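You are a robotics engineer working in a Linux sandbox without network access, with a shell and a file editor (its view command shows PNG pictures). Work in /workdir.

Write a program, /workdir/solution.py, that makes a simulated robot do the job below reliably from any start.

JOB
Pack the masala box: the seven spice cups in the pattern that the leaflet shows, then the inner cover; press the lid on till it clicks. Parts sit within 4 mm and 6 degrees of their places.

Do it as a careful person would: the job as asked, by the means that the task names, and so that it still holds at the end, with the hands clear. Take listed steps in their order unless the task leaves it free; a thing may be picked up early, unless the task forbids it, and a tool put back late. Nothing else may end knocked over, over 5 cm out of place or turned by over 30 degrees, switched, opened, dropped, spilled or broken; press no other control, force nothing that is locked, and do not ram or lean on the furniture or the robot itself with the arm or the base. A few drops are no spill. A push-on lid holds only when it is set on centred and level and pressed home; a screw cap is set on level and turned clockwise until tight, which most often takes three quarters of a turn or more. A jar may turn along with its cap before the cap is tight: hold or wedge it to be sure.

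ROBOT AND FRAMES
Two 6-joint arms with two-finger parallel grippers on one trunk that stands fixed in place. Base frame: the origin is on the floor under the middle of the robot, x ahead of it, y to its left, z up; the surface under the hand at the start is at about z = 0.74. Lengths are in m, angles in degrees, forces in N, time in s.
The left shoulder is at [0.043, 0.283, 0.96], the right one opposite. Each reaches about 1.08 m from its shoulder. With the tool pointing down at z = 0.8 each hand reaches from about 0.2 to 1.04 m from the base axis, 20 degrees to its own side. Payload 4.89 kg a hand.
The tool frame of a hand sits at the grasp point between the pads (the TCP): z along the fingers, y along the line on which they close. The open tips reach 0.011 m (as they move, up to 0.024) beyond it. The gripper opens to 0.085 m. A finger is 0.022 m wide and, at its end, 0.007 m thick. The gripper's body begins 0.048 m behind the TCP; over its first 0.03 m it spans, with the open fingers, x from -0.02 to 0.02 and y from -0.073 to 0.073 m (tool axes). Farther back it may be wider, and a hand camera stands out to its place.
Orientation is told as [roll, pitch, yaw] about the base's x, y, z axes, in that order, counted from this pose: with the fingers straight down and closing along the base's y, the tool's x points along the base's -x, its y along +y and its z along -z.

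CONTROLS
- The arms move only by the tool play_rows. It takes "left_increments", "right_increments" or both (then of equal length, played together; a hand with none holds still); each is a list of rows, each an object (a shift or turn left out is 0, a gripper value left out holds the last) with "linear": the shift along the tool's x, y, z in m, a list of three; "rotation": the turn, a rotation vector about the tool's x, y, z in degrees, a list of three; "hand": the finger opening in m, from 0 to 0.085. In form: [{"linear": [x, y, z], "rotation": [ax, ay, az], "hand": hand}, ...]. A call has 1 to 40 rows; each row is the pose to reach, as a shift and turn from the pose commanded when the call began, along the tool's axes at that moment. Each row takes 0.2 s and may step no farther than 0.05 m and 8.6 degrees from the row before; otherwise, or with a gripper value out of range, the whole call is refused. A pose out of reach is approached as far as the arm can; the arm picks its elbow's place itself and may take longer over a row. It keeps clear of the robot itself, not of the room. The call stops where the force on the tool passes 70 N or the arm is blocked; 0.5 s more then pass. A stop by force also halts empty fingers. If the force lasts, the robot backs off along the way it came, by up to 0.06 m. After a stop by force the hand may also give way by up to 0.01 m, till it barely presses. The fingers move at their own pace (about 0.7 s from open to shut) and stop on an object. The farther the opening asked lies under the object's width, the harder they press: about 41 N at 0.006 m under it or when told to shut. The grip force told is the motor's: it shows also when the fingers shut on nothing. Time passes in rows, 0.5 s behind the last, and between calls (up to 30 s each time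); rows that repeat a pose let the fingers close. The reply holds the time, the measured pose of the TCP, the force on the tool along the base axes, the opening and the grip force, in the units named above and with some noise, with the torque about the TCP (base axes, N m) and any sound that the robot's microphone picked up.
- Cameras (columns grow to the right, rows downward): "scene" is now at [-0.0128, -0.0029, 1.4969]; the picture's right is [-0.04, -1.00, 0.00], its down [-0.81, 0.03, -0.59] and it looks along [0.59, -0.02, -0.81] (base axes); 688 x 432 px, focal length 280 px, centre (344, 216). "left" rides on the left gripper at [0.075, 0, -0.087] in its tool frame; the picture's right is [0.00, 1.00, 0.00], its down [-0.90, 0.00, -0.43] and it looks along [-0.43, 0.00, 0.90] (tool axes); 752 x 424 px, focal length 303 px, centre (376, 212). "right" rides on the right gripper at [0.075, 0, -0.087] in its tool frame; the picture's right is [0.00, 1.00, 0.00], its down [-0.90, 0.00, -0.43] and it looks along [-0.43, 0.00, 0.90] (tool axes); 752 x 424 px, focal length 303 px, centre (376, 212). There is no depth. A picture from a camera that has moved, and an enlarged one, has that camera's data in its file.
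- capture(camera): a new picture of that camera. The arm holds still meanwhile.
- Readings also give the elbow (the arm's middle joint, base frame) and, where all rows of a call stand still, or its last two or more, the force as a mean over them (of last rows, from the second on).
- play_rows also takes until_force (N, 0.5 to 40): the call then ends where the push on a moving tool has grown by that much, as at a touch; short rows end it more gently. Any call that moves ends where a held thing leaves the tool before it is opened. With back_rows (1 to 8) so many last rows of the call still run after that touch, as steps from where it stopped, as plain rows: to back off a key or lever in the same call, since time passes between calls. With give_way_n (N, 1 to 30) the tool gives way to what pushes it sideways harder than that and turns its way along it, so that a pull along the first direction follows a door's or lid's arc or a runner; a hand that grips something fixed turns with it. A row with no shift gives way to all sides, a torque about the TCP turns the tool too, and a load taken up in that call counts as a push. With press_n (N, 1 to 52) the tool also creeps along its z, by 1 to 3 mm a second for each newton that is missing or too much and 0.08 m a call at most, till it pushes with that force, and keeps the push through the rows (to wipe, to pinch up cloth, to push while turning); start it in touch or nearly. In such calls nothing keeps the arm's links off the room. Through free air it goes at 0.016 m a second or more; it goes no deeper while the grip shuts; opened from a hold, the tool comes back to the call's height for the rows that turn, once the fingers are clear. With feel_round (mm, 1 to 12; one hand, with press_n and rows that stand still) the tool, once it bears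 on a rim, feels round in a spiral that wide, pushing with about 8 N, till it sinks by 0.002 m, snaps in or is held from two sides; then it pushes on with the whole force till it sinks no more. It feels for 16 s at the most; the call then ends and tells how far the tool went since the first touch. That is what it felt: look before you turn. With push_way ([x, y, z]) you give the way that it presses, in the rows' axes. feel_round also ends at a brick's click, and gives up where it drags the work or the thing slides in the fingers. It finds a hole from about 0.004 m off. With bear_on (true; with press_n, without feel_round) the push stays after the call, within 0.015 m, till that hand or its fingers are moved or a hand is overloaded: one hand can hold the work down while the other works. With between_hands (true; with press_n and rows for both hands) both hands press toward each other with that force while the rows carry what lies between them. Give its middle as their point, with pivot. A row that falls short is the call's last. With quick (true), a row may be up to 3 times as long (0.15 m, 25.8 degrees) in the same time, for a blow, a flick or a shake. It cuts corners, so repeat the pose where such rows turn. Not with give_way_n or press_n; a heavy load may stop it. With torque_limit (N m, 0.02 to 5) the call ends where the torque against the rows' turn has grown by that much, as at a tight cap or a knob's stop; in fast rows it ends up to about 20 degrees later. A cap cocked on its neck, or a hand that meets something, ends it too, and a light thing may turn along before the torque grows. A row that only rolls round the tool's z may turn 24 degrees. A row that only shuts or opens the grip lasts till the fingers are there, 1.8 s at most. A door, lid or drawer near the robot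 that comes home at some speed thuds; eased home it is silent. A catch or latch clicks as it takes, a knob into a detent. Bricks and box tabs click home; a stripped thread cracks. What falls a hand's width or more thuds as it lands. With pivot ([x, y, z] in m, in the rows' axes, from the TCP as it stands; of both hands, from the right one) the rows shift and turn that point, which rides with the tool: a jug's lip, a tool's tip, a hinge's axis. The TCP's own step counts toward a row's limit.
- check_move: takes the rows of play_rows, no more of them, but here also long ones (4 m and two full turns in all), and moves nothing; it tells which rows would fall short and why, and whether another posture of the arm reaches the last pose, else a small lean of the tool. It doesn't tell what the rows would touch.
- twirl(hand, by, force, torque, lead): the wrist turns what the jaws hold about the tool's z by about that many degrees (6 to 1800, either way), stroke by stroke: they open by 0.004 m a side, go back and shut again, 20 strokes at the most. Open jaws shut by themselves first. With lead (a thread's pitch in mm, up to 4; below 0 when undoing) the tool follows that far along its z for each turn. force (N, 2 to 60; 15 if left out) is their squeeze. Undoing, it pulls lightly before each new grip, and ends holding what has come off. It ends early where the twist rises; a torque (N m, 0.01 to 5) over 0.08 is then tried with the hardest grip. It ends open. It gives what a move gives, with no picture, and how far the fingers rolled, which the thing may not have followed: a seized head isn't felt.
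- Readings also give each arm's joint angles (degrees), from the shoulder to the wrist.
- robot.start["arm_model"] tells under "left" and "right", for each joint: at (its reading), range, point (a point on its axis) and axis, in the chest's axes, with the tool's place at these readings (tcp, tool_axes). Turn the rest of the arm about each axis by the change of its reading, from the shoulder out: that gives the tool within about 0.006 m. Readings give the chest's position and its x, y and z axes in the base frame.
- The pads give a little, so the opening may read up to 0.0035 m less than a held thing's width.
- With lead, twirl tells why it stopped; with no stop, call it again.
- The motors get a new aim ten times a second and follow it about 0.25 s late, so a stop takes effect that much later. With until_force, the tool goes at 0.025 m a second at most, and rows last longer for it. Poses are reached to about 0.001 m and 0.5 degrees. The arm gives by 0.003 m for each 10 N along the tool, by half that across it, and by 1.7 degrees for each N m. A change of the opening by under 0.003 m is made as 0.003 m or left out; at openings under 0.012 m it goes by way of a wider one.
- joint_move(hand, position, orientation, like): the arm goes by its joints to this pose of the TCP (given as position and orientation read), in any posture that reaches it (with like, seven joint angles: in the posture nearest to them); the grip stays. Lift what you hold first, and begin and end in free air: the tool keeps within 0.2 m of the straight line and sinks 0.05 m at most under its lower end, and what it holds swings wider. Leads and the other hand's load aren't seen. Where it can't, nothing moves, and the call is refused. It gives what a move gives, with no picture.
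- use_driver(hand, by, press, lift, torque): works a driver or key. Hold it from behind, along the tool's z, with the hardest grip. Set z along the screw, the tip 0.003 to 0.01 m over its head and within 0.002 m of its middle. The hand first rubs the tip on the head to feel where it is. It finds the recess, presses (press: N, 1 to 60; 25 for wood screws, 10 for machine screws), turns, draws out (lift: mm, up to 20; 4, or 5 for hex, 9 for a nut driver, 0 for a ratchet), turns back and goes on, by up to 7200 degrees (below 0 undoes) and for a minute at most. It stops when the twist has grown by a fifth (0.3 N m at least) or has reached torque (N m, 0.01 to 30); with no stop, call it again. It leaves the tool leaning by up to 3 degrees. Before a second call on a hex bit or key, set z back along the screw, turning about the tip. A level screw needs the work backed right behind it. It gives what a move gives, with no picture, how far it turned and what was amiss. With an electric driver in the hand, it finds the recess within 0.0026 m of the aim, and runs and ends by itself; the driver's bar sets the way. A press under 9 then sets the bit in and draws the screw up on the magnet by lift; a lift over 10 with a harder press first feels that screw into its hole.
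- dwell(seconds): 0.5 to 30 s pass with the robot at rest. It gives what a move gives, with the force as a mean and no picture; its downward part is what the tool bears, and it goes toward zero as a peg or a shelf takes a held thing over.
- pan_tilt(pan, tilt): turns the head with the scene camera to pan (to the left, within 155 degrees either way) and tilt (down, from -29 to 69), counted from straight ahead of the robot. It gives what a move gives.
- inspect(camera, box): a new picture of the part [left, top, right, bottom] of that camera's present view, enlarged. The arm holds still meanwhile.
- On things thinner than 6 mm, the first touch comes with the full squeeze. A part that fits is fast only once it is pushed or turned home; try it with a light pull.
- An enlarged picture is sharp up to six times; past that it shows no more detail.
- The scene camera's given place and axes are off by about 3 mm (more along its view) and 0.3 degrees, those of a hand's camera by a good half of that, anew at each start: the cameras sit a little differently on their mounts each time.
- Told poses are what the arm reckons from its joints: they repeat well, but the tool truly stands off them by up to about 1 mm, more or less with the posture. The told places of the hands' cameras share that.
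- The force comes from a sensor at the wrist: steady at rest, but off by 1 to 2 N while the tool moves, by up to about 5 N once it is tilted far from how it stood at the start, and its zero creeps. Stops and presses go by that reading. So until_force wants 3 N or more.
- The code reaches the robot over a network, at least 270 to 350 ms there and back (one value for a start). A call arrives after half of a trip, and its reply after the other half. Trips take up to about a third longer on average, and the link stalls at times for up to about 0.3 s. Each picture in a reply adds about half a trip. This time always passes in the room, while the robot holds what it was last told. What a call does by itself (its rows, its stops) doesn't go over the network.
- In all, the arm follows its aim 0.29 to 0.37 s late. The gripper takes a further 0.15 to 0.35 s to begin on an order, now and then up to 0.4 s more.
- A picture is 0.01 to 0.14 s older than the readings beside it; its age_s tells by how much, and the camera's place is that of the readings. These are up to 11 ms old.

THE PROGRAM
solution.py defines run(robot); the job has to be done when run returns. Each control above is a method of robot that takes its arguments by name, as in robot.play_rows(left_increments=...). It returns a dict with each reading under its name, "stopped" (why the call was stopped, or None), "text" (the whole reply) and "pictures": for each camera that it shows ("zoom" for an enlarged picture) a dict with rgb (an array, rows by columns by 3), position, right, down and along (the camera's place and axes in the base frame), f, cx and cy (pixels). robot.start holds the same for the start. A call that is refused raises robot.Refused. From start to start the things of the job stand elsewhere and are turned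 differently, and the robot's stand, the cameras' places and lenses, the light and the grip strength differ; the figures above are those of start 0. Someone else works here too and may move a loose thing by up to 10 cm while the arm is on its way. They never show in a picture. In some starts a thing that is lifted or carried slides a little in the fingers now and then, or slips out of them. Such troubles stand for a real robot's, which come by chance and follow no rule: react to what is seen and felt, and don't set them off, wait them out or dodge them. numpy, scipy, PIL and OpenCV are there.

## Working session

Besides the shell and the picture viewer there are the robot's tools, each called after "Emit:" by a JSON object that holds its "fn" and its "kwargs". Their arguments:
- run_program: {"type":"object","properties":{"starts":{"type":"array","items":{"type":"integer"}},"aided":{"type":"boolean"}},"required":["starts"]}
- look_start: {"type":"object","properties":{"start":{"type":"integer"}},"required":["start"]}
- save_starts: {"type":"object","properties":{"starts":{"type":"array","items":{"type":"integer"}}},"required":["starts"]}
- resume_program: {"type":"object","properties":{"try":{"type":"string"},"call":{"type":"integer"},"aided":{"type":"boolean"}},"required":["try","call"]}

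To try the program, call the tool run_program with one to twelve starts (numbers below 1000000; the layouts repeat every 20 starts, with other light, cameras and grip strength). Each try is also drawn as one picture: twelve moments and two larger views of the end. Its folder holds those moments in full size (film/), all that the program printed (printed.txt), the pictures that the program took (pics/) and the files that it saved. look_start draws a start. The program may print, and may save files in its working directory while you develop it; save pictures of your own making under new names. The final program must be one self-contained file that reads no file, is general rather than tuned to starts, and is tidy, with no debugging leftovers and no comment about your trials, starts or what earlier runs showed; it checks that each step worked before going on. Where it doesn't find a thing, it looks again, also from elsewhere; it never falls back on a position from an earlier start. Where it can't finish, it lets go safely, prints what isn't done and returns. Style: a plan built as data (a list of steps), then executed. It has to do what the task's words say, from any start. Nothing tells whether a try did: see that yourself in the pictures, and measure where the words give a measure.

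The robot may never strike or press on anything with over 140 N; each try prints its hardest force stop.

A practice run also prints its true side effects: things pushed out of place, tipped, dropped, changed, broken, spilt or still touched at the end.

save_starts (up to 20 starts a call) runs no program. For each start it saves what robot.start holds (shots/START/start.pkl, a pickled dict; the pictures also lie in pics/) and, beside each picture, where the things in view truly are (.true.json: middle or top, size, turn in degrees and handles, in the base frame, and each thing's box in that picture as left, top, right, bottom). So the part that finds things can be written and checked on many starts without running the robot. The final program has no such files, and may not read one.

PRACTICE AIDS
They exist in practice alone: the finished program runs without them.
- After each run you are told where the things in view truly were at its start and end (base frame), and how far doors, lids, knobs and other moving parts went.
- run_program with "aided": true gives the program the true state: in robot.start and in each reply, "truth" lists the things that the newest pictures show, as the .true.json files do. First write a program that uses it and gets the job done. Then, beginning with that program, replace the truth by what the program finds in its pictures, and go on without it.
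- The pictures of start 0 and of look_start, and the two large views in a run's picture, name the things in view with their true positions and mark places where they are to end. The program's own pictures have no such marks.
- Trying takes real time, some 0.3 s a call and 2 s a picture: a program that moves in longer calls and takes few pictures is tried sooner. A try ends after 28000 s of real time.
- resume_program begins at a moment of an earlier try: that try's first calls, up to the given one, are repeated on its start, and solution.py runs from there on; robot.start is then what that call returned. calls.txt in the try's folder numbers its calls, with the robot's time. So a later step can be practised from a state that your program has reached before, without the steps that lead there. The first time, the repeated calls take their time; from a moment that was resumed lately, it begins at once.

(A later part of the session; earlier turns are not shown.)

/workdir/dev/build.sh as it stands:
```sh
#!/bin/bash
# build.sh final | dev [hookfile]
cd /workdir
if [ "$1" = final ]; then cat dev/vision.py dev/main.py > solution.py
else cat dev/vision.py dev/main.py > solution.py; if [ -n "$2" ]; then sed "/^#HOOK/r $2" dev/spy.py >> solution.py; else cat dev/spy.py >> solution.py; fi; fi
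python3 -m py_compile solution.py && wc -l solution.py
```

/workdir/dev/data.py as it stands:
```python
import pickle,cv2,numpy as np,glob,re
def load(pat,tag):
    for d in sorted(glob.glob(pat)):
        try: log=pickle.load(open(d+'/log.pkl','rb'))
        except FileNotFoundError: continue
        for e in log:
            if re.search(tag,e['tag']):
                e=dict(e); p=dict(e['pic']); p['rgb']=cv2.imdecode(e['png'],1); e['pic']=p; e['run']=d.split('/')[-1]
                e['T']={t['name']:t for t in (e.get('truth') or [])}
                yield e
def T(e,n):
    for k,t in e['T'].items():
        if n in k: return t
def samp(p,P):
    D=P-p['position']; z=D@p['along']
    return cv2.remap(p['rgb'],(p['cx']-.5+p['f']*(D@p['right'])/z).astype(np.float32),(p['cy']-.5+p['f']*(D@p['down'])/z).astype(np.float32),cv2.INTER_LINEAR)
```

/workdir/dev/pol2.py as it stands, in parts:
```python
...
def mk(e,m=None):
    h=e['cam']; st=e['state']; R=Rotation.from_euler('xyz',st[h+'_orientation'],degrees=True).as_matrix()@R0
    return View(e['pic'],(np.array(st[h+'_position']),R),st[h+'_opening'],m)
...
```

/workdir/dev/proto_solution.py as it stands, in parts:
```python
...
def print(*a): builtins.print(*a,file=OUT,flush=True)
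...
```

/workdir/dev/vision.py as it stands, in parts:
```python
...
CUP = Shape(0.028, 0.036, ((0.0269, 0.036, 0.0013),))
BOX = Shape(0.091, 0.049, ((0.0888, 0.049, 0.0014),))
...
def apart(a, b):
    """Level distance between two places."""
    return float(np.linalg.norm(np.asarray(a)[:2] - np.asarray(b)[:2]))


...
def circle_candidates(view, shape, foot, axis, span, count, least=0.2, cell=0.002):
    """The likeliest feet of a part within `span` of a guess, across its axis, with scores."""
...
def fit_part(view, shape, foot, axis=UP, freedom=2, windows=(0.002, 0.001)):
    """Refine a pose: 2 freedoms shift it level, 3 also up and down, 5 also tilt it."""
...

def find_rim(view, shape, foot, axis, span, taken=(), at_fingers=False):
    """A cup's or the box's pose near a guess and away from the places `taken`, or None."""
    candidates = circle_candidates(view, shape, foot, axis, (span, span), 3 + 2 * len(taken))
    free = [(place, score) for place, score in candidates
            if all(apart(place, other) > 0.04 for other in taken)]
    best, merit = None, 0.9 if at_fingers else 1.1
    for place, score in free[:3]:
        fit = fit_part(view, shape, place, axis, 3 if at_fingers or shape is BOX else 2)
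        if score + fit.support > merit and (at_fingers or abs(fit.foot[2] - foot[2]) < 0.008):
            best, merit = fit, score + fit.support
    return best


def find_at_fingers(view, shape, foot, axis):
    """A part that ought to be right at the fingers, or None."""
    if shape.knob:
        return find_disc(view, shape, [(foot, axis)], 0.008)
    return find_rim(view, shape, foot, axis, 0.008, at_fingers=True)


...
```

```bash
cd /workdir && cat > dev/t17.py <<'E'
import pickle,numpy as np,collections
np.set_printoptions(precision=1,suppress=True,linewidth=200)
R=pickle.load(open('view/t16.pkl','rb'))
def pick(r,kinds,rank,ok):
    c=[o for o in r['out'] if o[0] in kinds and ok(o,r) and (r['held'] or abs(o[4][2])<0.008)]
    return max(c,key=rank) if c else None
thr=lambda o,r:o[1]+o[2]>(0.9 if r['held'] else 1.1)
V={'now':('c',lambda o:o[1]+o[2],thr),
   'guess':('cg',lambda o:o[1]+o[2],thr),
   'guess 2sup':('cg',lambda o:o[1]+2*o[2],thr),
   'guess sup':('cg',lambda o:o[2],thr),
   'guess rescore':('cg',lambda o:o[3]+o[2],lambda o,r:o[3]+o[2]>(0.9 if r['held'] else 1.1)),
   'guess rescore2':('cg',lambda o:o[3]+2*o[2],lambda o,r:o[3]+o[2]>(0.9 if r['held'] else 1.1)),
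}
for n,(k,rank,ok) in V.items():
    S=collections.Counter(); bad=[]
    for r in R:
        o=pick(r,k,rank,ok); g=('cup','box')[r['shape']]+(' held' if r['held'] else '')
        there=r['near'][0]<(0.006 if r['held'] else r['span']) and r['near'][1]<8
        res='none_ok' if o is None and not there else 'MISS' if o is None else 'WRONG' if o[5][1]>(0.003 if r['shape']==0 else 0.005) else 'ok'
        S[g,res]+=1
        if res.isupper(): bad.append((res,g,r['run'],r['tag'][:28],np.array(r['near'])*[1e3,1],o and (o[0],round(o[1],2),round(o[2],2),round(o[3],2),np.array(o[5])*[1e3,1e3,1])))
    print(n,sorted(S.items()))
    if n in('now','guess 2sup'):
        for b in bad: print('    ',*b)
E
python3 dev/t17.py
```

```text
now [(('box', 'ok'), 1010), (('cup', 'MISS'), 32), (('cup', 'WRONG'), 12), (('cup', 'none_ok'), 27), (('cup', 'ok'), 760), (('cup held', 'WRONG'), 15), (('cup held', 'none_ok'), 27), (('cup held', 'ok'), 893)]
     WRONG cup held 016_start2 110 see_load<line_up<set_in< [1.3 1. ] ('c', 0.62, 0.82, 0.64, array([3.7, 3.4, 1. ]))
     WRONG cup held 017_start16 110 see_load<line_up<set_in< [0.9 1. ] ('c', 0.62, 0.71, 0.62, array([5. , 3.8, 1. ]))
     WRONG cup held 017_start17 81 see_load<line_up<set_in<p [1.4 1. ] ('c', 0.4, 0.61, 0.32, array([11.6, 11.4,  1. ]))
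     WRONG cup held 017_start19 40 see_load<line_up<set_in<p [1.6 2. ] ('c', 0.44, 0.87, 0.52, array([3.9, 3.2, 2. ]))
     WRONG cup held 017_start19 42 see_load<line_up<set_in<p [1.7 2. ] ('c', 0.44, 0.82, 0.51, array([3.8, 3.2, 2. ]))
     WRONG cup held 019_start16 108 see_load<line_up<set_in< [2. 0.] ('c', 0.65, 0.95, 0.63, array([4.8, 3.4, 0. ]))
     WRONG cup held 019_start16 112 see_load<line_up<set_in< [2.2 1. ] ('c', 0.64, 0.82, 0.62, array([5., 3., 1.]))
     WRONG cup held 019_start4 102 see_load<line_up<set_in< [0.7 0. ] ('c', 0.63, 0.87, 0.63, array([5.6, 3.5, 0. ]))
     MISS cup 020_start0 62 visit<pick<pack [125.   0.] None
     MISS cup 020_start0 64 visit<pick<pack [125.   0.] None
     MISS cup 020_start1 63 pack [57.7  0. ] None
     WRONG cup 020_start1 116 visit<pick<pack [24.  0.] ('c', 0.87, 0.65, 0.82, array([24.7,  6.1,  0. ]))
     WRONG cup 020_start1 121 visit<pick<pack [24.3  0. ] ('c', 0.84, 0.65, 0.84, array([25.4,  8.5,  0. ]))
     WRONG cup 020_start1 126 visit<pick<pack [24.9  0. ] ('c', 0.8, 0.61, 0.8, array([25.3,  8.3,  0. ]))
     WRONG cup 020_start1 131 visit<pick<pack [25.8  0. ] ('c', 0.8, 0.68, 0.8, array([25.5,  8.9,  0. ]))
     WRONG cup 020_start1 136 visit<pick<pack [25.5  0. ] ('c', 0.8, 0.67, 0.82, array([25.3,  8.4,  0. ]))
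     MISS cup 020_start2 94 visit<pick<pack [7.8 0. ] None
     MISS cup 020_start2 96 visit<pick<pack [7.8 0. ] None
     MISS cup 020_start2 107 visit<pick<pack [7.8 0. ] None
     MISS cup 020_start2 109 visit<pick<pack [7.8 0. ] None
     MISS cup 020_start2 120 visit<pick<pack [7.8 0. ] None
     MISS cup 020_start2 122 visit<pick<pack [7.8 0. ] None
     MISS cup 020_start2 133 visit<pick<pack [7.8 0. ] None
     WRONG cup 020_start2 135 visit<pick<pack [7.8 0. ] ('c', 0.69, 0.41, 0.64, array([  4.7,   4.7, 180. ]))
     MISS cup 020_start2 146 visit<pick<pack [7.8 0. ] None
     MISS cup 020_start2 148 visit<pick<pack [7.8 0. ] None
     MISS cup 020_start2 159 visit<pick<pack [7.8 0. ] None
     MISS cup 020_start2 161 visit<pick<pack [7.8 0. ] None
     MISS cup 020_start3 63 visit<pick<pack [106.8   0. ] None
     MISS cup 020_start3 65 visit<pick<pack [106.8   0. ] None
     WRONG cup 020_start6 115 pack [22.7 45. ] ('c', 0.8, 0.68, 0.51, array([13.5,  7.9, 45. ]))
     WRONG cup 020_start6 118 visit<pick<pack [13.2 45. ] ('c', 0.71, 0.52, 0.61, array([12.7,  7. , 45. ]))
     WRONG cup held 020_start6 120 pick<pack [14.5 37. ] ('c', 0.24, 0.83, 0.2, array([14.6,  6.6, 37. ]))
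     WRONG cup 021_start9 13 visit<pull<get_ready<gaug [2.2 0. ] ('c', 0.75, 0.55, 0.75, array([3., 3., 0.]))
     MISS cup 021_start9 64 visit<pick<pack [88.9  0. ] None
     MISS cup 023_start11 120 visit<pick<pack [41.7  0. ] None
     MISS cup 023_start11 122 visit<pick<pack [41.7  0. ] None
     MISS cup 023_start11 133 visit<pick<pack [41.7  0. ] None
     MISS cup 023_start11 135 visit<pick<pack [41.7  0. ] None
     MISS cup 023_start11 146 visit<pick<pack [41.4  0. ] None
     MISS cup 023_start11 148 visit<pick<pack [41.4  0. ] None
     MISS cup 023_start11 159 visit<pick<pack [41.6  0. ] None
     MISS cup 023_start11 161 visit<pick<pack [41.6  0. ] None
     MISS cup 023_start11 172 visit<pick<pack [41.6  0. ] None
     MISS cup 023_start11 174 visit<pick<pack [41.6  0. ] None
     MISS cup 023_start11 185 visit<pick<pack [41.  0.] None
     MISS cup 023_start11 187 visit<pick<pack [41.  0.] None
     WRONG cup held 023_start14 43 pick<pack [0.9 0. ] ('c', 0.64, 0.56, 0.51, array([7.4, 7.2, 0. ]))
     WRONG cup held 023_start14 48 pick<pack [0.8 0. ] ('c', 0.69, 0.67, 0.62, array([9.1, 7.3, 0. ]))
     WRONG cup held 023_start14 53 pick<pack [0.8 0. ] ('c', 0.64, 0.6, 0.54, array([7.8, 7.8, 0. ]))
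     WRONG cup held 023_start14 58 pick<pack [0.6 0. ] ('c', 0.64, 0.7, 0.51, array([7.8, 7.6, 0. ]))
     WRONG cup held 023_start14 68 pick<pack [0.6 0. ] ('c', 0.65, 0.57, 0.59, array([8.8, 8.6, 0. ]))
     WRONG cup held 023_start2 135 see_load<line_up<set_in< [0.6 1. ] ('c', 0.41, 0.6, 0.36, array([11.7, 11.7,  1. ]))
     WRONG cup 023_start2 243 visit<pick<pack [  2.2 180. ] ('c', 0.74, 0.37, 0.67, array([  5.1,   5. , 180. ]))
     WRONG cup 023_start2 303 visit<pick<pack [  1.6 180. ] ('c', 0.66, 0.45, 0.55, array([  5.4,   5.4, 180. ]))
     WRONG cup 023_start2 325 visit<pick<pack [  3.2 180. ] ('c', 0.71, 0.47, 0.73, array([  5.1,   5.1, 180. ]))
     MISS cup 023_start5 93 visit<pick<pack [98.4  0. ] None
     MISS cup 023_start5 184 visit<pick<pack [106.6   0. ] None
     MISS cup 023_start5 186 visit<pick<pack [106.6   0. ] None
guess [(('box', 'ok'), 1010), (('cup', 'MISS'), 32), (('cup', 'WRONG'), 13), (('cup', 'none_ok'), 26), (('cup', 'ok'), 760), (('cup held', 'WRONG'), 8), (('cup held', 'none_ok'), 27), (('cup held', 'ok'), 900)]
guess 2sup [(('box', 'ok'), 1010), (('cup', 'MISS'), 32), (('cup', 'WRONG'), 12), (('cup', 'none_ok'), 26), (('cup', 'ok'), 761), (('cup held', 'WRONG'), 8), (('cup held', 'none_ok'), 27), (('cup held', 'ok'), 900)]
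     WRONG cup held 016_start2 110 see_load<line_up<set_in< [1.3 1. ] ('c', 0.62, 0.82, 0.64, array([3.7, 3.4, 1. ]))
     WRONG cup held 017_start16 110 see_load<line_up<set_in< [0.9 1. ] ('c', 0.62, 0.71, 0.62, array([5. , 3.8, 1. ]))
     WRONG cup held 017_start19 40 see_load<line_up<set_in<p [1.6 2. ] ('c', 0.44, 0.87, 0.52, array([3.9, 3.2, 2. ]))
     WRONG cup held 017_start19 42 see_load<line_up<set_in<p [1.7 2. ] ('c', 0.44, 0.82, 0.51, array([3.8, 3.2, 2. ]))
     WRONG cup held 019_start16 108 see_load<line_up<set_in< [2. 0.] ('c', 0.65, 0.95, 0.63, array([4.8, 3.4, 0. ]))
     WRONG cup held 019_start16 112 see_load<line_up<set_in< [2.2 1. ] ('c', 0.64, 0.82, 0.62, array([5., 3., 1.]))
     WRONG cup held 019_start4 102 see_load<line_up<set_in< [0.7 0. ] ('c', 0.63, 0.87, 0.63, array([5.6, 3.5, 0. ]))
     MISS cup 020_start0 62 visit<pick<pack [125.   0.] None
     MISS cup 020_start0 64 visit<pick<pack [125.   0.] None
     MISS cup 020_start1 63 pack [57.7  0. ] None
     WRONG cup 020_start1 116 visit<pick<pack [24.  0.] ('c', 0.87, 0.65, 0.82, array([24.7,  6.1,  0. ]))
     WRONG cup 020_start1 121 visit<pick<pack [24.3  0. ] ('c', 0.84, 0.65, 0.84, array([25.4,  8.5,  0. ]))
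     WRONG cup 020_start1 126 visit<pick<pack [24.9  0. ] ('c', 0.8, 0.61, 0.8, array([25.3,  8.3,  0. ]))
     WRONG cup 020_start1 131 visit<pick<pack [25.8  0. ] ('c', 0.8, 0.68, 0.8, array([25.5,  8.9,  0. ]))
     WRONG cup 020_start1 136 visit<pick<pack [25.5  0. ] ('c', 0.8, 0.67, 0.82, array([25.3,  8.4,  0. ]))
     MISS cup 020_start2 94 visit<pick<pack [7.8 0. ] None
     MISS cup 020_start2 96 visit<pick<pack [7.8 0. ] None
     MISS cup 020_start2 107 visit<pick<pack [7.8 0. ] None
     MISS cup 020_start2 109 visit<pick<pack [7.8 0. ] None
     MISS cup 020_start2 120 visit<pick<pack [7.8 0. ] None
     MISS cup 020_start2 122 visit<pick<pack [7.8 0. ] None
     MISS cup 020_start2 133 visit<pick<pack [7.8 0. ] None
     WRONG cup 020_start2 135 visit<pick<pack [7.8 0. ] ('c', 0.69, 0.41, 0.64, array([  4.7,   4.7, 180. ]))
     MISS cup 020_start2 146 visit<pick<pack [7.8 0. ] None
     MISS cup 020_start2 148 visit<pick<pack [7.8 0. ] None
     MISS cup 020_start2 159 visit<pick<pack [7.8 0. ] None
     MISS cup 020_start2 161 visit<pick<pack [7.8 0. ] None
     MISS cup 020_start3 63 visit<pick<pack [106.8   0. ] None
     MISS cup 020_start3 65 visit<pick<pack [106.8   0. ] None
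     WRONG cup 020_start6 115 pack [22.7 45. ] ('c', 0.8, 0.68, 0.51, array([13.5,  7.9, 45. ]))
     WRONG cup 020_start6 118 visit<pick<pack [13.2 45. ] ('c', 0.71, 0.52, 0.61, array([12.7,  7. , 45. ]))
     WRONG cup held 020_start6 120 pick<pack [14.5 37. ] ('g', 0.22, 0.87, 0.2, array([14.8,  6.5, 37. ]))
     WRONG cup 021_start9 13 visit<pull<get_ready<gaug [2.2 0. ] ('c', 0.75, 0.55, 0.75, array([3., 3., 0.]))
     MISS cup 021_start9 64 visit<pick<pack [88.9  0. ] None
     MISS cup 023_start11 120 visit<pick<pack [41.7  0. ] None
     MISS cup 023_start11 122 visit<pick<pack [41.7  0. ] None
     MISS cup 023_start11 133 visit<pick<pack [41.7  0. ] None
     MISS cup 023_start11 135 visit<pick<pack [41.7  0. ] None
     MISS cup 023_start11 146 visit<pick<pack [41.4  0. ] None
     MISS cup 023_start11 148 visit<pick<pack [41.4  0. ] None
     MISS cup 023_start11 159 visit<pick<pack [41.6  0. ] None
     MISS cup 023_start11 161 visit<pick<pack [41.6  0. ] None
     MISS cup 023_start11 172 visit<pick<pack [41.6  0. ] None
     MISS cup 023_start11 174 visit<pick<pack [41.6  0. ] None
     MISS cup 023_start11 185 visit<pick<pack [41.  0.] None
     MISS cup 023_start11 187 visit<pick<pack [41.  0.] None
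     WRONG cup 023_start2 195 visit<pick<pack [  2.7 180. ] ('g', 0.69, 0.42, 0.72, array([  3.9,   3.8, 180. ]))
     WRONG cup 023_start2 243 visit<pick<pack [  2.2 180. ] ('g', 0.69, 0.43, 0.69, array([  4.6,   4.6, 180. ]))
     WRONG cup 023_start2 325 visit<pick<pack [  3.2 180. ] ('c', 0.71, 0.47, 0.73, array([  5.1,   5.1, 180. ]))
     MISS cup 023_start5 93 visit<pick<pack [98.4  0. ] None
     MISS cup 023_start5 184 visit<pick<pack [106.6   0. ] None
     MISS cup 023_start5 186 visit<pick<pack [106.6   0. ] None
guess sup [(('box', 'ok'), 1010), (('cup', 'MISS'), 32), (('cup', 'WRONG'), 12), (('cup', 'none_ok'), 26), (('cup', 'ok'), 761), (('cup held', 'WRONG'), 10), (('cup held', 'none_ok'), 27), (('cup held', 'ok'), 898)]
guess rescore [(('box', 'ok'), 1010), (('cup', 'MISS'), 33), (('cup', 'WRONG'), 12), (('cup', 'none_ok'), 27), (('cup', 'ok'), 759), (('cup held', 'WRONG'), 10), (('cup held', 'none_ok'), 25), (('cup held', 'ok'), 900)]
guess rescore2 [(('box', 'ok'), 1010), (('cup', 'MISS'), 33), (('cup', 'WRONG'), 12), (('cup', 'none_ok'), 27), (('cup', 'ok'), 759), (('cup held', 'WRONG'), 10), (('cup held', 'none_ok'), 25), (('cup held', 'ok'), 900)]
```

```bash
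cd /workdir && cat > dev/t18.py <<'E'
import pickle,numpy as np
R=pickle.load(open('view/t16.pkl','rb'))
for w in (1,1.5,2,3):
    M=[]
    for r in R:
        if r['near'][0]>(0.006 if r['held'] else r['span']) or r['near'][1]>8: continue
        c=[o for o in r['out'] if r['held'] or abs(o[4][2])<0.008]
        good=[o[1]+w*o[2] for o in c if o[5][1]<0.004]; bad=[o[1]+w*o[2] for o in c if o[5][1]>0.005]
        if good and bad: M.append((round((max(good)-max(bad))/(1+w),3),r['run'],r['tag'][:14],r['held']))
    print(w,sorted(M)[:9])
# threshold margins
for held,thr in ((True,0.9),(False,1.1)):
    G=sorted((round(max(o[1]+o[2] for o in r['out'] if o[5][1]<0.004),2),r['run'],r['tag'][:22],r['shape']) for r in R if r['held']==held and r['near'][1]<8 and any(o[5][1]<0.004 for o in r['out']))
    print(held,'weakest true',G[:10])
    B=sorted(((round(max(o[1]+o[2] for o in r['out'] if o[5][1]>0.012),2),r['run'],r['tag'][:22],r['shape']) for r in R if r['held']==held and any(o[5][1]>0.012 for o in r['out'])),reverse=True)
    print(held,'strongest false',B[:10])
E
python3 dev/t18.py
```

```text
1 [(-0.208, '020_start1', '121 visit<pick', False), (-0.182, '020_start1', '116 visit<pick', False), (-0.174, '020_start1', '131 visit<pick', False), (0.037, '020_start7', '151 visit<pick', False), (0.053, '017_start11', '89 see_load<li', True), (0.055, '023_start14', '58 pick<pack', True), (0.091, '023_start14', '48 pick<pack', True), (0.098, '019_start10', '98 see_load<li', True), (0.098, '023_start2', '137 see_load<l', True)]
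1.5 [(-0.182, '020_start1', '121 visit<pick', False), (-0.168, '020_start1', '116 visit<pick', False), (-0.15, '020_start1', '131 visit<pick', False), (0.056, '020_start7', '151 visit<pick', False), (0.071, '023_start14', '58 pick<pack', True), (0.077, '017_start11', '89 see_load<li', True), (0.117, '021_start4', '93 pack', False), (0.117, '023_start2', '141 pack', False), (0.119, '023_start14', '48 pick<pack', True)]
2 [(-0.164, '020_start1', '121 visit<pick', False), (-0.159, '020_start1', '116 visit<pick', False), (-0.134, '020_start1', '131 visit<pick', False), (0.068, '020_start7', '151 visit<pick', False), (0.082, '023_start14', '58 pick<pack', True), (0.093, '017_start11', '89 see_load<li', True), (0.099, '021_start4', '93 pack', False), (0.103, '023_start2', '141 pack', False), (0.138, '023_start14', '48 pick<pack', True)]
3 [(-0.147, '020_start1', '116 visit<pick', False), (-0.142, '020_start1', '121 visit<pick', False), (-0.114, '020_start1', '131 visit<pick', False), (0.077, '021_start4', '93 pack', False), (0.084, '020_start7', '151 visit<pick', False), (0.086, '023_start2', '141 pack', False), (0.095, '023_start14', '58 pick<pack', True), (0.113, '017_start11', '89 see_load<li', True), (0.12, '021_start9', '13 visit<pull<', False)]
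True weakest true [(0.64, '020_start3', '57 see_load<line_up<se', 0), (1.06, '021_start1', '146 see_load<line_up<s', 0), (1.07, '016_start3', '145 see_load<line_up<s', 0), (1.08, '021_start1', '148 see_load<line_up<s', 0), (1.08, '021_start4', '134 see_load<line_up<s', 0), (1.09, '017_start16', '142 see_load<line_up<s', 0), (1.09, '017_start18', '134 see_load<line_up<s', 0), (1.09, '019_start15', '87 see_load<line_up<se', 0), (1.1, '017_start12', '134 see_load<line_up<s', 0), (1.1, '017_start14', '140 see_load<line_up<s', 0)]
True strongest false [(1.1, '020_start1', '133 pick<pack', 0), (1.08, '020_start1', '128 pick<pack', 0), (1.01, '020_start1', '118 pick<pack', 0), (0.99, '020_start1', '123 pick<pack', 0), (0.97, '020_start1', '138 pick<pack', 0), (0.88, '021_start10', '115 see_load<line_up<s', 0), (0.87, '020_start1', '59 see_load<line_up<se', 0), (0.86, '020_start1', '57 see_load<line_up<se', 0), (0.85, '020_start6', '55 see_load<line_up<se', 0), (0.85, '017_start18', '104 see_load<line_up<s', 0)]
False weakest true [(1.05, '020_start1', '112 visit<pick<pack', 0), (1.08, '020_start1', '121 visit<pick<pack', 0), (1.13, '020_start1', '131 visit<pick<pack', 0), (1.16, '020_start1', '114 visit<pick<pack', 0), (1.16, '020_start1', '116 visit<pick<pack', 0), (1.2, '021_start9', '76 see_load<line_up<se', 1), (1.22, '017_start14', '63 pack', 1), (1.22, '021_start9', '78 see_load<line_up<se', 1), (1.23, '016_start2', '57 see_load<line_up<se', 1), (1.23, '016_start6', '57 see_load<line_up<se', 1)]
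False strongest false [(1.25, '023_start14', '230 pack', 1), (1.18, '020_start7', '151 visit<pick<pack', 0), (1.15, '019_start4', '210 visit<pack<set_lid', 1), (1.13, '021_start9', '66 visit<pick<pack', 0), (1.13, '020_start1', '136 visit<pick<pack', 0), (1.13, '017_start15', '156 pack', 1), (1.11, '017_start19', '168 visit<pack', 1), (1.11, '017_start19', '165 pack', 1), (1.1, '019_start16', '153 visit<check_places', 0), (1.09, '020_start1', '126 visit<pick<pack', 0)]
```

```bash
cd /workdir && python3 - <<'E'
p='dev/vision.py'; s=open(p).read()
a=s.index('def find_rim('); b=s.index('def find_at_fingers(')
s=s[:a]+'''def find_rim(view, shape, foot, axis, span, taken=(), at_fingers=False):
    """A cup's or the box's pose at or near a guess and away from the places `taken`, or None."""
    candidates = (circle_candidates(view, shape, foot, axis, (0.002, 0.002), 1, least=0)
                  + circle_candidates(view, shape, foot, axis, (span, span), 3 + 2 * len(taken)))
    free = [(place, score) for place, score in candidates
            if all(apart(place, other) > 0.04 for other in taken)]
    best, merit = None, 0.0
    for place, score in free[:4]:
        fit = fit_part(view, shape, place, axis, 3 if at_fingers or shape is BOX else 2)
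        clear = score + fit.support > (0.9 if at_fingers else 1.1)
        at_height = at_fingers or abs(fit.foot[2] - foot[2]) < 0.008
        if clear and at_height and score + 2 * fit.support > merit:
            best, merit = fit, score + 2 * fit.support
    return best


'''+s[b:]
open(p,'w').write(s)
E
cat > dev/t19.py <<'E'
import sys; sys.path.insert(0,'dev')
from pol2 import *
np.set_printoptions(precision=1,suppress=True,linewidth=200)
for run,tag in (('023_start14',r'^(43|48|53|58|63|68) '),('017_start17',r'^81 '),('023_start2',r'^135 ')):
  for e in load('runs/'+run,tag):
    v=mk(e,e['mounts'][e['cam']][0]); f=e['finds'][0]; foot,axis=f['guesses'][0]
    fit=find_at_fingers(v,CUP,foot,axis); print(run,e['tag'],(fit.foot-foot)*1e3,round(fit.support,2))
E
python3 dev/t19.py; dev/build.sh final; awk 'length>100' solution.py | wc -l; grep -n "spy\|truth\|pickle\|open(" solution.py
```

```text
023_start14 43 pick<pack [ 0.6  0.1 -0.7] 0.94
023_start14 48 pick<pack [ 0.3 -0.  -0.9] 0.9
023_start14 53 pick<pack [ 0.4  0.  -0.9] 0.88
023_start14 58 pick<pack [ 0.7 -0.  -1.3] 0.84
023_start14 63 pick<pack [ 0.5  0.1 -0.2] 0.93
023_start14 68 pick<pack [ 0.4 -0.1 -0.6] 0.91
017_start17 81 see_load<line_up<set_in<pack [-0.8 -0.1  1.9] 0.98
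023_start2 135 see_load<line_up<set_in<pack [ 0.6 -0.   1. ] 0.84
1121 solution.py
0
```

Emit:
{"fn": "run_program", "kwargs": {"starts": [1020,1021,1022,1023,1024,1025,1026,1027,1028,1029]}}

```text
start 1020: the program ran to its end; ended at 427 s after 189 calls; force stops 0; side effects: none; picture: runs/024_start1020/film.png
truly, at the start (base frame, m): round masala box middle [0.599, -0.044, 0.764], turned -94.0 degrees; turmeric cup middle [0.383, -0.262, 0.758], turned -4.0 degrees; chilli powder cup middle [0.436, -0.119, 0.758], turned 132.0 degrees; mustard seed cup middle [0.67, -0.517, 0.758], turned -120.0 degrees; salt cup middle [0.433, 0.116, 0.758], turned -103.0 degrees; cardamom cup middle [0.5, -0.282, 0.758], turned -6.0 degrees; cumin cup middle [0.368, 0.222, 0.758], turned -54.0 degrees; coriander seed cup middle [0.79, -0.445, 0.758], turned -69.0 degrees; white-rimmed inner cover middle [0.699, -0.259, 0.749], turned -93.0 degrees; domed masala box lid middle [0.694, 0.331, 0.763], turned -70.0 degrees; masala box leaflet middle [0.924, -0.063, 0.873], turned -89.0 degrees
truly, at the end (base frame, m): round masala box middle [0.599, -0.044, 0.764], turned -94.0 degrees; turmeric cup middle [0.599, -0.044, 0.762], turned -3.0 degrees; chilli powder cup middle [0.658, -0.045, 0.762], turned 131.0 degrees; mustard seed cup middle [0.629, 0.007, 0.762], turned -59.0 degrees; salt cup middle [0.571, 0.007, 0.762], turned -162.0 degrees; cardamom cup middle [0.54, -0.044, 0.762], turned -6.0 degrees; cumin cup middle [0.571, -0.093, 0.762], turned 5.0 degrees; coriander seed cup middle [0.629, -0.093, 0.762], turned -129.0 degrees; white-rimmed inner cover middle [0.601, -0.044, 0.789], turned -93.0 degrees; domed masala box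 lid middle [0.6, -0.044, 0.804], turned -70.0 degrees
The box is packed and its lid has clicked home.

start 1021: the program ran to its end; ended at 441 s after 196 calls; force stops 0; side effects: none; picture: runs/024_start1021/film.png
truly, at the start (base frame, m): round masala box middle [0.73, -0.09, 0.764], turned -90.0 degrees; turmeric cup middle [0.57, -0.059, 0.758], turned -37.0 degrees; chilli powder cup middle [0.583, 0.048, 0.758], turned -80.0 degrees; mustard seed cup middle [0.629, -0.361, 0.758], turned 103.0 degrees; salt cup middle [0.813, 0.295, 0.758], turned 57.0 degrees; cardamom cup middle [0.673, -0.517, 0.758], turned 165.0 degrees; cumin cup middle [0.692, 0.303, 0.758], turned 160.0 degrees; coriander seed cup middle [0.898, -0.5, 0.758], turned -40.0 degrees; white-rimmed inner cover middle [0.788, -0.343, 0.749], turned -92.0 degrees; domed masala box lid middle [0.8, 0.132, 0.763], turned -90.0 degrees
truly, at the end (base frame, m): round masala box middle [0.73, -0.09, 0.764], turned -90.0 degrees; turmeric cup middle [0.731, -0.09, 0.762], turned -38.0 degrees; chilli powder cup middle [0.788, -0.09, 0.762], turned -84.0 degrees; mustard seed cup middle [0.759, -0.04, 0.762], turned 163.0 degrees; salt cup middle [0.701, -0.04, 0.762], turned -3.0 degrees; cardamom cup middle [0.672, -0.09, 0.762], turned 164.0 degrees; cumin cup middle [0.702, -0.14, 0.762], turned -144.0 degrees; coriander seed cup middle [0.759, -0.141, 0.762], turned -99.0 degrees; white-rimmed inner cover middle [0.731, -0.09, 0.789], turned -92.0 degrees; domed masala box lid middle [0.73, -0.09, 0.804], turned -91.0 degrees
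set the lid on: the lid has been moved
The box is packed and its lid has clicked home.

start 1022: the program ran to its end; ended at 427 s after 188 calls; force stops 0; side effects: none; picture: runs/024_start1022/film.png
truly, at the start (base frame, m): round masala box middle [0.65, -0.094, 0.764], turned -81.0 degrees; turmeric cup middle [0.47, -0.439, 0.758], turned 169.0 degrees; chilli powder cup middle [0.473, -0.206, 0.758], turned 29.0 degrees; mustard seed cup middle [0.369, -0.271, 0.758], turned 65.0 degrees; salt cup middle [0.61, 0.335, 0.758], turned 85.0 degrees; cardamom cup middle [0.388, -0.059, 0.758], turned 175.0 degrees; cumin cup middle [0.444, 0.083, 0.758], turned -118.0 degrees; coriander seed cup middle [0.519, -0.538, 0.758], turned -150.0 degrees; white-rimmed inner cover middle [0.629, -0.355, 0.749], turned -101.0 degrees; domed masala box lid middle [0.643, 0.164, 0.763], turned -84.0 degrees
truly, at the end (base frame, m): round masala box middle [0.65, -0.094, 0.764], turned -80.0 degrees; turmeric cup middle [0.65, -0.094, 0.762], turned 170.0 degrees; chilli powder cup middle [0.708, -0.093, 0.762], turned 30.0 degrees; mustard seed cup middle [0.679, -0.044, 0.762], turned 124.0 degrees; salt cup middle [0.621, -0.043, 0.762], turned 24.0 degrees; cardamom cup middle [0.591, -0.095, 0.762], turned 176.0 degrees; cumin cup middle [0.62, -0.144, 0.762], turned -58.0 degrees; coriander seed cup middle [0.678, -0.144, 0.762], turned 150.0 degrees; white-rimmed inner cover middle [0.651, -0.094, 0.789], turned -101.0 degrees; domed masala box lid middle [0.65, -0.094, 0.803], turned -83.0 degrees
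set cup no. 4 in its place: the cup no. 4 has been moved
The box is packed and its lid has clicked home.

start 1023: the program ran to its end; ended at 435 s after 192 calls; force stops 0; side effects: none; picture: runs/024_start1023/film.png
truly, at the start (base frame, m): round masala box middle [0.642, 0.068, 0.764], turned -9.0 degrees; turmeric cup middle [0.487, -0.258, 0.758], turned -82.0 degrees; chilli powder cup middle [0.447, 0.012, 0.758], turned -160.0 degrees; mustard seed cup middle [0.387, -0.307, 0.758], turned -118.0 degrees; salt cup middle [0.472, 0.243, 0.758], turned 5.0 degrees; cardamom cup middle [0.533, -0.11, 0.758], turned -174.0 degrees; cumin cup middle [0.429, 0.118, 0.758], turned 168.0 degrees; coriander seed cup middle [0.723, -0.434, 0.758], turned 94.0 degrees; white-rimmed inner cover middle [0.692, -0.236, 0.749], turned 105.0 degrees; domed masala box lid middle [0.678, 0.316, 0.763], turned 178.0 degrees; masala box leaflet middle [0.916, -0.04, 0.873], turned -90.0 degrees
truly, at the end (base frame, m): round masala box middle [0.642, 0.068, 0.764], turned -9.0 degrees; turmeric cup middle [0.643, 0.068, 0.762], turned -81.0 degrees; chilli powder cup middle [0.701, 0.068, 0.762], turned -160.0 degrees; mustard seed cup middle [0.672, 0.119, 0.762], turned -59.0 degrees; salt cup middle [0.612, 0.118, 0.762], turned -50.0 degrees; cardamom cup middle [0.584, 0.067, 0.762], turned -173.0 degrees; cumin cup middle [0.613, 0.017, 0.762], turned -131.0 degrees; coriander seed cup middle [0.671, 0.017, 0.762], turned 34.0 degrees; white-rimmed inner cover middle [0.642, 0.068, 0.789], turned 105.0 degrees; domed masala box lid middle [0.642, 0.068, 0.804], turned 178.0 degrees
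set cup no. 4 in its place: the cup no. 4 has been moved
The box is packed and its lid has clicked home.

start 1024: the program ran to its end; ended at 418 s after 189 calls; force stops 0; side effects: none; picture: runs/024_start1024/film.png
truly, at the start (base frame, m): round masala box middle [0.786, -0.084, 0.764], turned -88.0 degrees; turmeric cup middle [0.635, -0.338, 0.758], turned -173.0 degrees; chilli powder cup middle [0.564, -0.014, 0.758], turned -16.0 degrees; mustard seed cup middle [0.603, -0.237, 0.758], turned -25.0 degrees; salt cup middle [0.597, 0.33, 0.758], turned 125.0 degrees; cardamom cup middle [0.828, -0.228, 0.758], turned -89.0 degrees; cumin cup middle [0.687, 0.066, 0.758], turned -69.0 degrees; coriander seed cup middle [0.768, -0.518, 0.758], turned -38.0 degrees; white-rimmed inner cover middle [0.933, -0.447, 0.749], turned 0.0 degrees; domed masala box lid middle [0.864, 0.134, 0.763], turned -89.0 degrees
truly, at the end (base frame, m): round masala box middle [0.787, -0.084, 0.764], turned -88.0 degrees; turmeric cup middle [0.786, -0.084, 0.762], turned -173.0 degrees; chilli powder cup middle [0.844, -0.084, 0.762], turned -16.0 degrees; mustard seed cup middle [0.815, -0.034, 0.762], turned 34.0 degrees; salt cup middle [0.757, -0.033, 0.762], turned 64.0 degrees; cardamom cup middle [0.728, -0.083, 0.762], turned -89.0 degrees; cumin cup middle [0.757, -0.135, 0.762], turned -8.0 degrees; coriander seed cup middle [0.815, -0.134, 0.762], turned -97.0 degrees; white-rimmed inner cover middle [0.787, -0.084, 0.789], turned 0.0 degrees; domed masala box lid middle [0.787, -0.084, 0.803], turned -89.0 degrees
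The box is packed and its lid has clicked home.

start 1025: the program ran to its end; ended at 418 s after 185 calls; force stops 0; side effects: none; picture: runs/024_start1025/film.png
truly, at the start (base frame, m): round masala box middle [0.702, -0.094, 0.764], turned -93.0 degrees; turmeric cup middle [0.56, -0.328, 0.758], turned 55.0 degrees; chilli powder cup middle [0.533, -0.224, 0.758], turned 103.0 degrees; mustard seed cup middle [0.53, -0.424, 0.758], turned -95.0 degrees; salt cup middle [0.527, 0.306, 0.758], turned -111.0 degrees; cardamom cup middle [0.771, -0.547, 0.758], turned 107.0 degrees; cumin cup middle [0.519, 0.005, 0.758], turned -147.0 degrees; coriander seed cup middle [0.584, -0.528, 0.758], turned 80.0 degrees; white-rimmed inner cover middle [0.74, -0.341, 0.749], turned -80.0 degrees; domed masala box lid middle [0.697, 0.161, 0.763], turned -105.0 degrees
truly, at the end (base frame, m): round masala box middle [0.702, -0.094, 0.764], turned -93.0 degrees; turmeric cup middle [0.702, -0.094, 0.762], turned 55.0 degrees; chilli powder cup middle [0.761, -0.095, 0.762], turned 101.0 degrees; mustard seed cup middle [0.732, -0.044, 0.762], turned -34.0 degrees; salt cup middle [0.673, -0.045, 0.762], turned -173.0 degrees; cardamom cup middle [0.645, -0.094, 0.762], turned 107.0 degrees; cumin cup middle [0.673, -0.145, 0.762], turned -88.0 degrees; coriander seed cup middle [0.732, -0.146, 0.762], turned 20.0 degrees; white-rimmed inner cover middle [0.702, -0.094, 0.789], turned -80.0 degrees; domed masala box lid middle [0.702, -0.094, 0.803], turned -104.0 degrees
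The box is packed and its lid has clicked home.

start 1026: the program ran to its end; ended at 436 s after 189 calls; force stops 0; side effects: none; picture: runs/024_start1026/film.png
truly, at the start (base frame, m): round masala box middle [0.629, 0.056, 0.764], turned -91.0 degrees; turmeric cup middle [0.397, -0.075, 0.758], turned 76.0 degrees; chilli powder cup middle [0.679, 0.218, 0.758], turned -116.0 degrees; mustard seed cup middle [0.539, -0.091, 0.758], turned -106.0 degrees; salt cup middle [0.448, 0.473, 0.758], turned 99.0 degrees; cardamom cup middle [0.575, -0.402, 0.758], turned 81.0 degrees; cumin cup middle [0.391, 0.234, 0.758], turned -168.0 degrees; coriander seed cup middle [0.538, -0.254, 0.758], turned 169.0 degrees; white-rimmed inner cover middle [0.701, -0.168, 0.749], turned -93.0 degrees; domed masala box lid middle [0.735, 0.406, 0.763], turned -109.0 degrees; masala box leaflet middle [0.912, 0.039, 0.873], turned -89.0 degrees
truly, at the end (base frame, m): round masala box middle [0.629, 0.056, 0.764], turned -91.0 degrees; turmeric cup middle [0.63, 0.054, 0.762], turned 76.0 degrees; chilli powder cup middle [0.687, 0.055, 0.762], turned -116.0 degrees; mustard seed cup middle [0.658, 0.106, 0.762], turned -47.0 degrees; salt cup middle [0.601, 0.105, 0.762], turned 39.0 degrees; cardamom cup middle [0.571, 0.056, 0.762], turned 81.0 degrees; cumin cup middle [0.6, 0.006, 0.762], turned -108.0 degrees; coriander seed cup middle [0.658, 0.005, 0.762], turned 110.0 degrees; white-rimmed inner cover middle [0.629, 0.056, 0.789], turned -93.0 degrees; domed masala box lid middle [0.629, 0.056, 0.803], turned -109.0 degrees
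The box is packed and its lid has clicked home.

start 1027: the program ran to its end; ended at 416 s after 187 calls; force stops 0; side effects: none; picture: runs/024_start1027/film.png
truly, at the start (base frame, m): round masala box middle [0.64, 0.022, 0.764], turned -94.0 degrees; turmeric cup middle [0.575, -0.252, 0.758], turned 35.0 degrees; chilli powder cup middle [0.452, -0.123, 0.758], turned -148.0 degrees; mustard seed cup middle [0.467, -0.432, 0.758], turned -27.0 degrees; salt cup middle [0.458, 0.35, 0.758], turned 158.0 degrees; cardamom cup middle [0.677, -0.183, 0.758], turned -49.0 degrees; cumin cup middle [0.493, 0.145, 0.758], turned -10.0 degrees; coriander seed cup middle [0.478, -0.284, 0.758], turned 166.0 degrees; white-rimmed inner cover middle [0.852, -0.305, 0.749], turned -163.0 degrees; domed masala box lid middle [0.7, 0.232, 0.763], turned -90.0 degrees; masala box leaflet middle [0.915, 0.043, 0.873], turned -92.0 degrees
truly, at the end (base frame, m): round masala box middle [0.64, 0.022, 0.764], turned -94.0 degrees; turmeric cup middle [0.64, 0.022, 0.762], turned 34.0 degrees; chilli powder cup middle [0.698, 0.022, 0.762], turned -148.0 degrees; mustard seed cup middle [0.669, 0.074, 0.762], turned 32.0 degrees; salt cup middle [0.611, 0.072, 0.762], turned 97.0 degrees; cardamom cup middle [0.582, 0.022, 0.762], turned -48.0 degrees; cumin cup middle [0.611, -0.028, 0.762], turned 51.0 degrees; coriander seed cup middle [0.669, -0.029, 0.762], turned 106.0 degrees; white-rimmed inner cover middle [0.64, 0.022, 0.789], turned -165.0 degrees; domed masala box lid middle [0.64, 0.022, 0.804], turned -90.0 degrees
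The box is packed and its lid has clicked home.

start 1028: the program ran to its end; ended at 426 s after 189 calls; force stops 0; side effects: none; picture: runs/024_start1028/film.png
truly, at the start (base frame, m): round masala box middle [0.727, -0.043, 0.764], turned -90.0 degrees; turmeric cup middle [0.543, -0.074, 0.758], turned -117.0 degrees; chilli powder cup middle [0.47, 0.025, 0.758], turned -94.0 degrees; mustard seed cup middle [0.652, -0.197, 0.758], turned -53.0 degrees; salt cup middle [0.547, 0.169, 0.758], turned 154.0 degrees; cardamom cup middle [0.577, 0.056, 0.758], turned -27.0 degrees; cumin cup middle [0.633, 0.336, 0.758], turned -166.0 degrees; coriander seed cup middle [0.546, -0.427, 0.758], turned -144.0 degrees; white-rimmed inner cover middle [0.757, -0.383, 0.749], turned 155.0 degrees; domed masala box lid middle [0.754, 0.176, 0.763], turned -88.0 degrees
truly, at the end (base frame, m): round masala box middle [0.727, -0.043, 0.764], turned -90.0 degrees; turmeric cup middle [0.728, -0.043, 0.762], turned -117.0 degrees; chilli powder cup middle [0.786, -0.044, 0.762], turned -93.0 degrees; mustard seed cup middle [0.756, 0.008, 0.762], turned 7.0 degrees; salt cup middle [0.699, 0.008, 0.762], turned 93.0 degrees; cardamom cup middle [0.67, -0.042, 0.762], turned -27.0 degrees; cumin cup middle [0.7, -0.094, 0.762], turned -106.0 degrees; coriander seed cup middle [0.757, -0.092, 0.762], turned 155.0 degrees; white-rimmed inner cover middle [0.728, -0.043, 0.789], turned 155.0 degrees; domed masala box lid middle [0.727, -0.043, 0.803], turned -88.0 degrees
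The box is packed and its lid has clicked home.

start 1029: the program ran to its end; ended at 423 s after 194 calls; force stops 0; side effects: none; picture: runs/024_start1029/film.png
truly, at the start (base frame, m): round masala box middle [0.73, 0.01, 0.764], turned -90.0 degrees; turmeric cup middle [0.594, -0.418, 0.758], turned -113.0 degrees; chilli powder cup middle [0.509, 0.087, 0.758], turned 152.0 degrees; mustard seed cup middle [0.598, -0.278, 0.758], turned 71.0 degrees; salt cup middle [0.636, 0.147, 0.758], turned -89.0 degrees; cardamom cup middle [0.555, -0.078, 0.758], turned -123.0 degrees; cumin cup middle [0.567, 0.278, 0.758], turned 172.0 degrees; coriander seed cup middle [0.849, -0.386, 0.758], turned 125.0 degrees; white-rimmed inner cover middle [0.807, -0.194, 0.749], turned -91.0 degrees; domed masala box lid middle [0.796, 0.239, 0.763], turned -7.0 degrees
truly, at the end (base frame, m): round masala box middle [0.73, 0.01, 0.764], turned -90.0 degrees; turmeric cup middle [0.731, 0.009, 0.762], turned -113.0 degrees; chilli powder cup middle [0.788, 0.009, 0.762], turned 151.0 degrees; mustard seed cup middle [0.76, 0.061, 0.762], turned 133.0 degrees; salt cup middle [0.701, 0.059, 0.762], turned -149.0 degrees; cardamom cup middle [0.672, 0.009, 0.762], turned -123.0 degrees; cumin cup middle [0.701, -0.041, 0.762], turned -126.0 degrees; coriander seed cup middle [0.76, -0.041, 0.762], turned 65.0 degrees; white-rimmed inner cover middle [0.731, 0.01, 0.789], turned -92.0 degrees; domed masala box lid middle [0.73, 0.01, 0.804], turned -7.0 degrees
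set cup no. 5 in its place: the cup no. 5 has been moved
The box is packed and its lid has clicked home.
```

```bash
cd /workdir && ls runs/024_start1022 runs/024_start1022/film; ls runs/024_start1022/pics | wc -l; cat > dev/meas.py <<'E'
import numpy as np
# box, turmeric, chilli, mustard, salt, cardamom, cumin, coriander, cover, lid (true end places as told)
D={1020:".599 -.044 .599 -.044 .658 -.045 .629 .007 .571 .007 .54 -.044 .571 -.093 .629 -.093 .601 -.044 .6 -.044",
1021:".73 -.09 .731 -.09 .788 -.09 .759 -.04 .701 -.04 .672 -.09 .702 -.14 .759 -.141 .731 -.09 .73 -.09",
1022:".65 -.094 .65 -.094 .708 -.093 .679 -.044 .621 -.043 .591 -.095 .62 -.144 .678 -.144 .651 -.094 .65 -.094",
1023:".642 .068 .643 .068 .701 .068 .672 .119 .612 .118 .584 .067 .613 .017 .671 .017 .642 .068 .642 .068",
1024:".787 -.084 .786 -.084 .844 -.084 .815 -.034 .757 -.033 .728 -.083 .757 -.135 .815 -.134 .787 -.084 .787 -.084",
1025:".702 -.094 .702 -.094 .761 -.095 .732 -.044 .673 -.045 .645 -.094 .673 -.145 .732 -.146 .702 -.094 .702 -.094",
1026:".629 .056 .63 .054 .687 .055 .658 .106 .601 .105 .571 .056 .6 .006 .658 .005 .629 .056 .629 .056",
1027:".64 .022 .64 .022 .698 .022 .669 .074 .611 .072 .582 .022 .611 -.028 .669 -.029 .64 .022 .64 .022",
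1028:".727 -.043 .728 -.043 .786 -.044 .756 .008 .699 .008 .67 -.042 .7 -.094 .757 -.092 .728 -.043 .727 -.043",
1029:".73 .01 .731 .009 .788 .009 .76 .061 .701 .059 .672 .009 .701 -.041 .76 -.041 .731 .01 .73 .01"}
W=np.array([[0,0]]+[[.058*np.cos(a),.058*np.sin(a)] for a in np.radians([0,60,120,180,-120,-60])]+[[0,0]]*2)
for s,t in D.items():
    p=np.array(t.split(),float).reshape(-1,2); print(s,np.round(np.linalg.norm(p[1:]-p[0]-W,axis=1)*1e3,1))
E
python3 dev/meas.py; sed -n 75,100p runs/024_start1022/calls.txt
```

```text
runs/024_start1022:
calls.txt
film
film.png
pics
printed.txt
solution.py

runs/024_start1022/film:
00_0s.png
01_21s.png
02_43s.png
03_69s.png
04_87s.png
05_120s.png
06_149s.png
07_197s.png
08_234s.png
09_292s.png
10_347s.png
11_427s.png
142
1020 [0.  1.4 1.3 1.3 1.  1.6 1.6 2.  1. ]
1021 [1.  0.  0.2 0.2 0.  1.  0.8 1.  0. ]
1022 [0.  1.  0.2 0.8 1.4 1.  1.  1.  0. ]
1023 [1.  1.  1.3 1.  1.  0.8 0.8 0.  0. ]
1024 [1.  1.  1.  1.3 1.4 1.3 1.  0.  0. ]
1025 [0.  1.4 1.  1.2 1.  0.8 2.  0.  0. ]
1026 [2.2 1.  0.2 1.6 0.  0.2 0.8 0.  0. ]
1027 [0.  0.  1.8 0.2 0.  0.2 0.8 0.  0. ]
1028 [1.  1.4 0.8 1.3 1.4 2.1 1.6 1.  0. ]
1029 [1.4 1.  1.3 1.2 1.  0.8 1.3 1.  0. ]
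75 183.2 s play_rows
76 186.2 s play_rows
77 186.6 s capture
78 188.7 s play_rows
79 189.1 s capture
80 191.1 s play_rows
81 192.3 s play_rows
82 192.7 s capture
83 194.7 s play_rows
84 195.0 s capture
85 197.2 s play_rows
86 197.5 s capture
87 200.6 s play_rows
88 202.6 s play_rows
89 204.7 s play_rows
90 205.0 s capture
91 210.3 s play_rows
92 210.6 s capture
93 218.1 s play_rows
94 219.8 s play_rows
95 221.8 s play_rows
96 222.2 s capture
97 227.7 s play_rows
98 231.1 s play_rows
99 231.4 s capture
100 233.6 s play_rows
```

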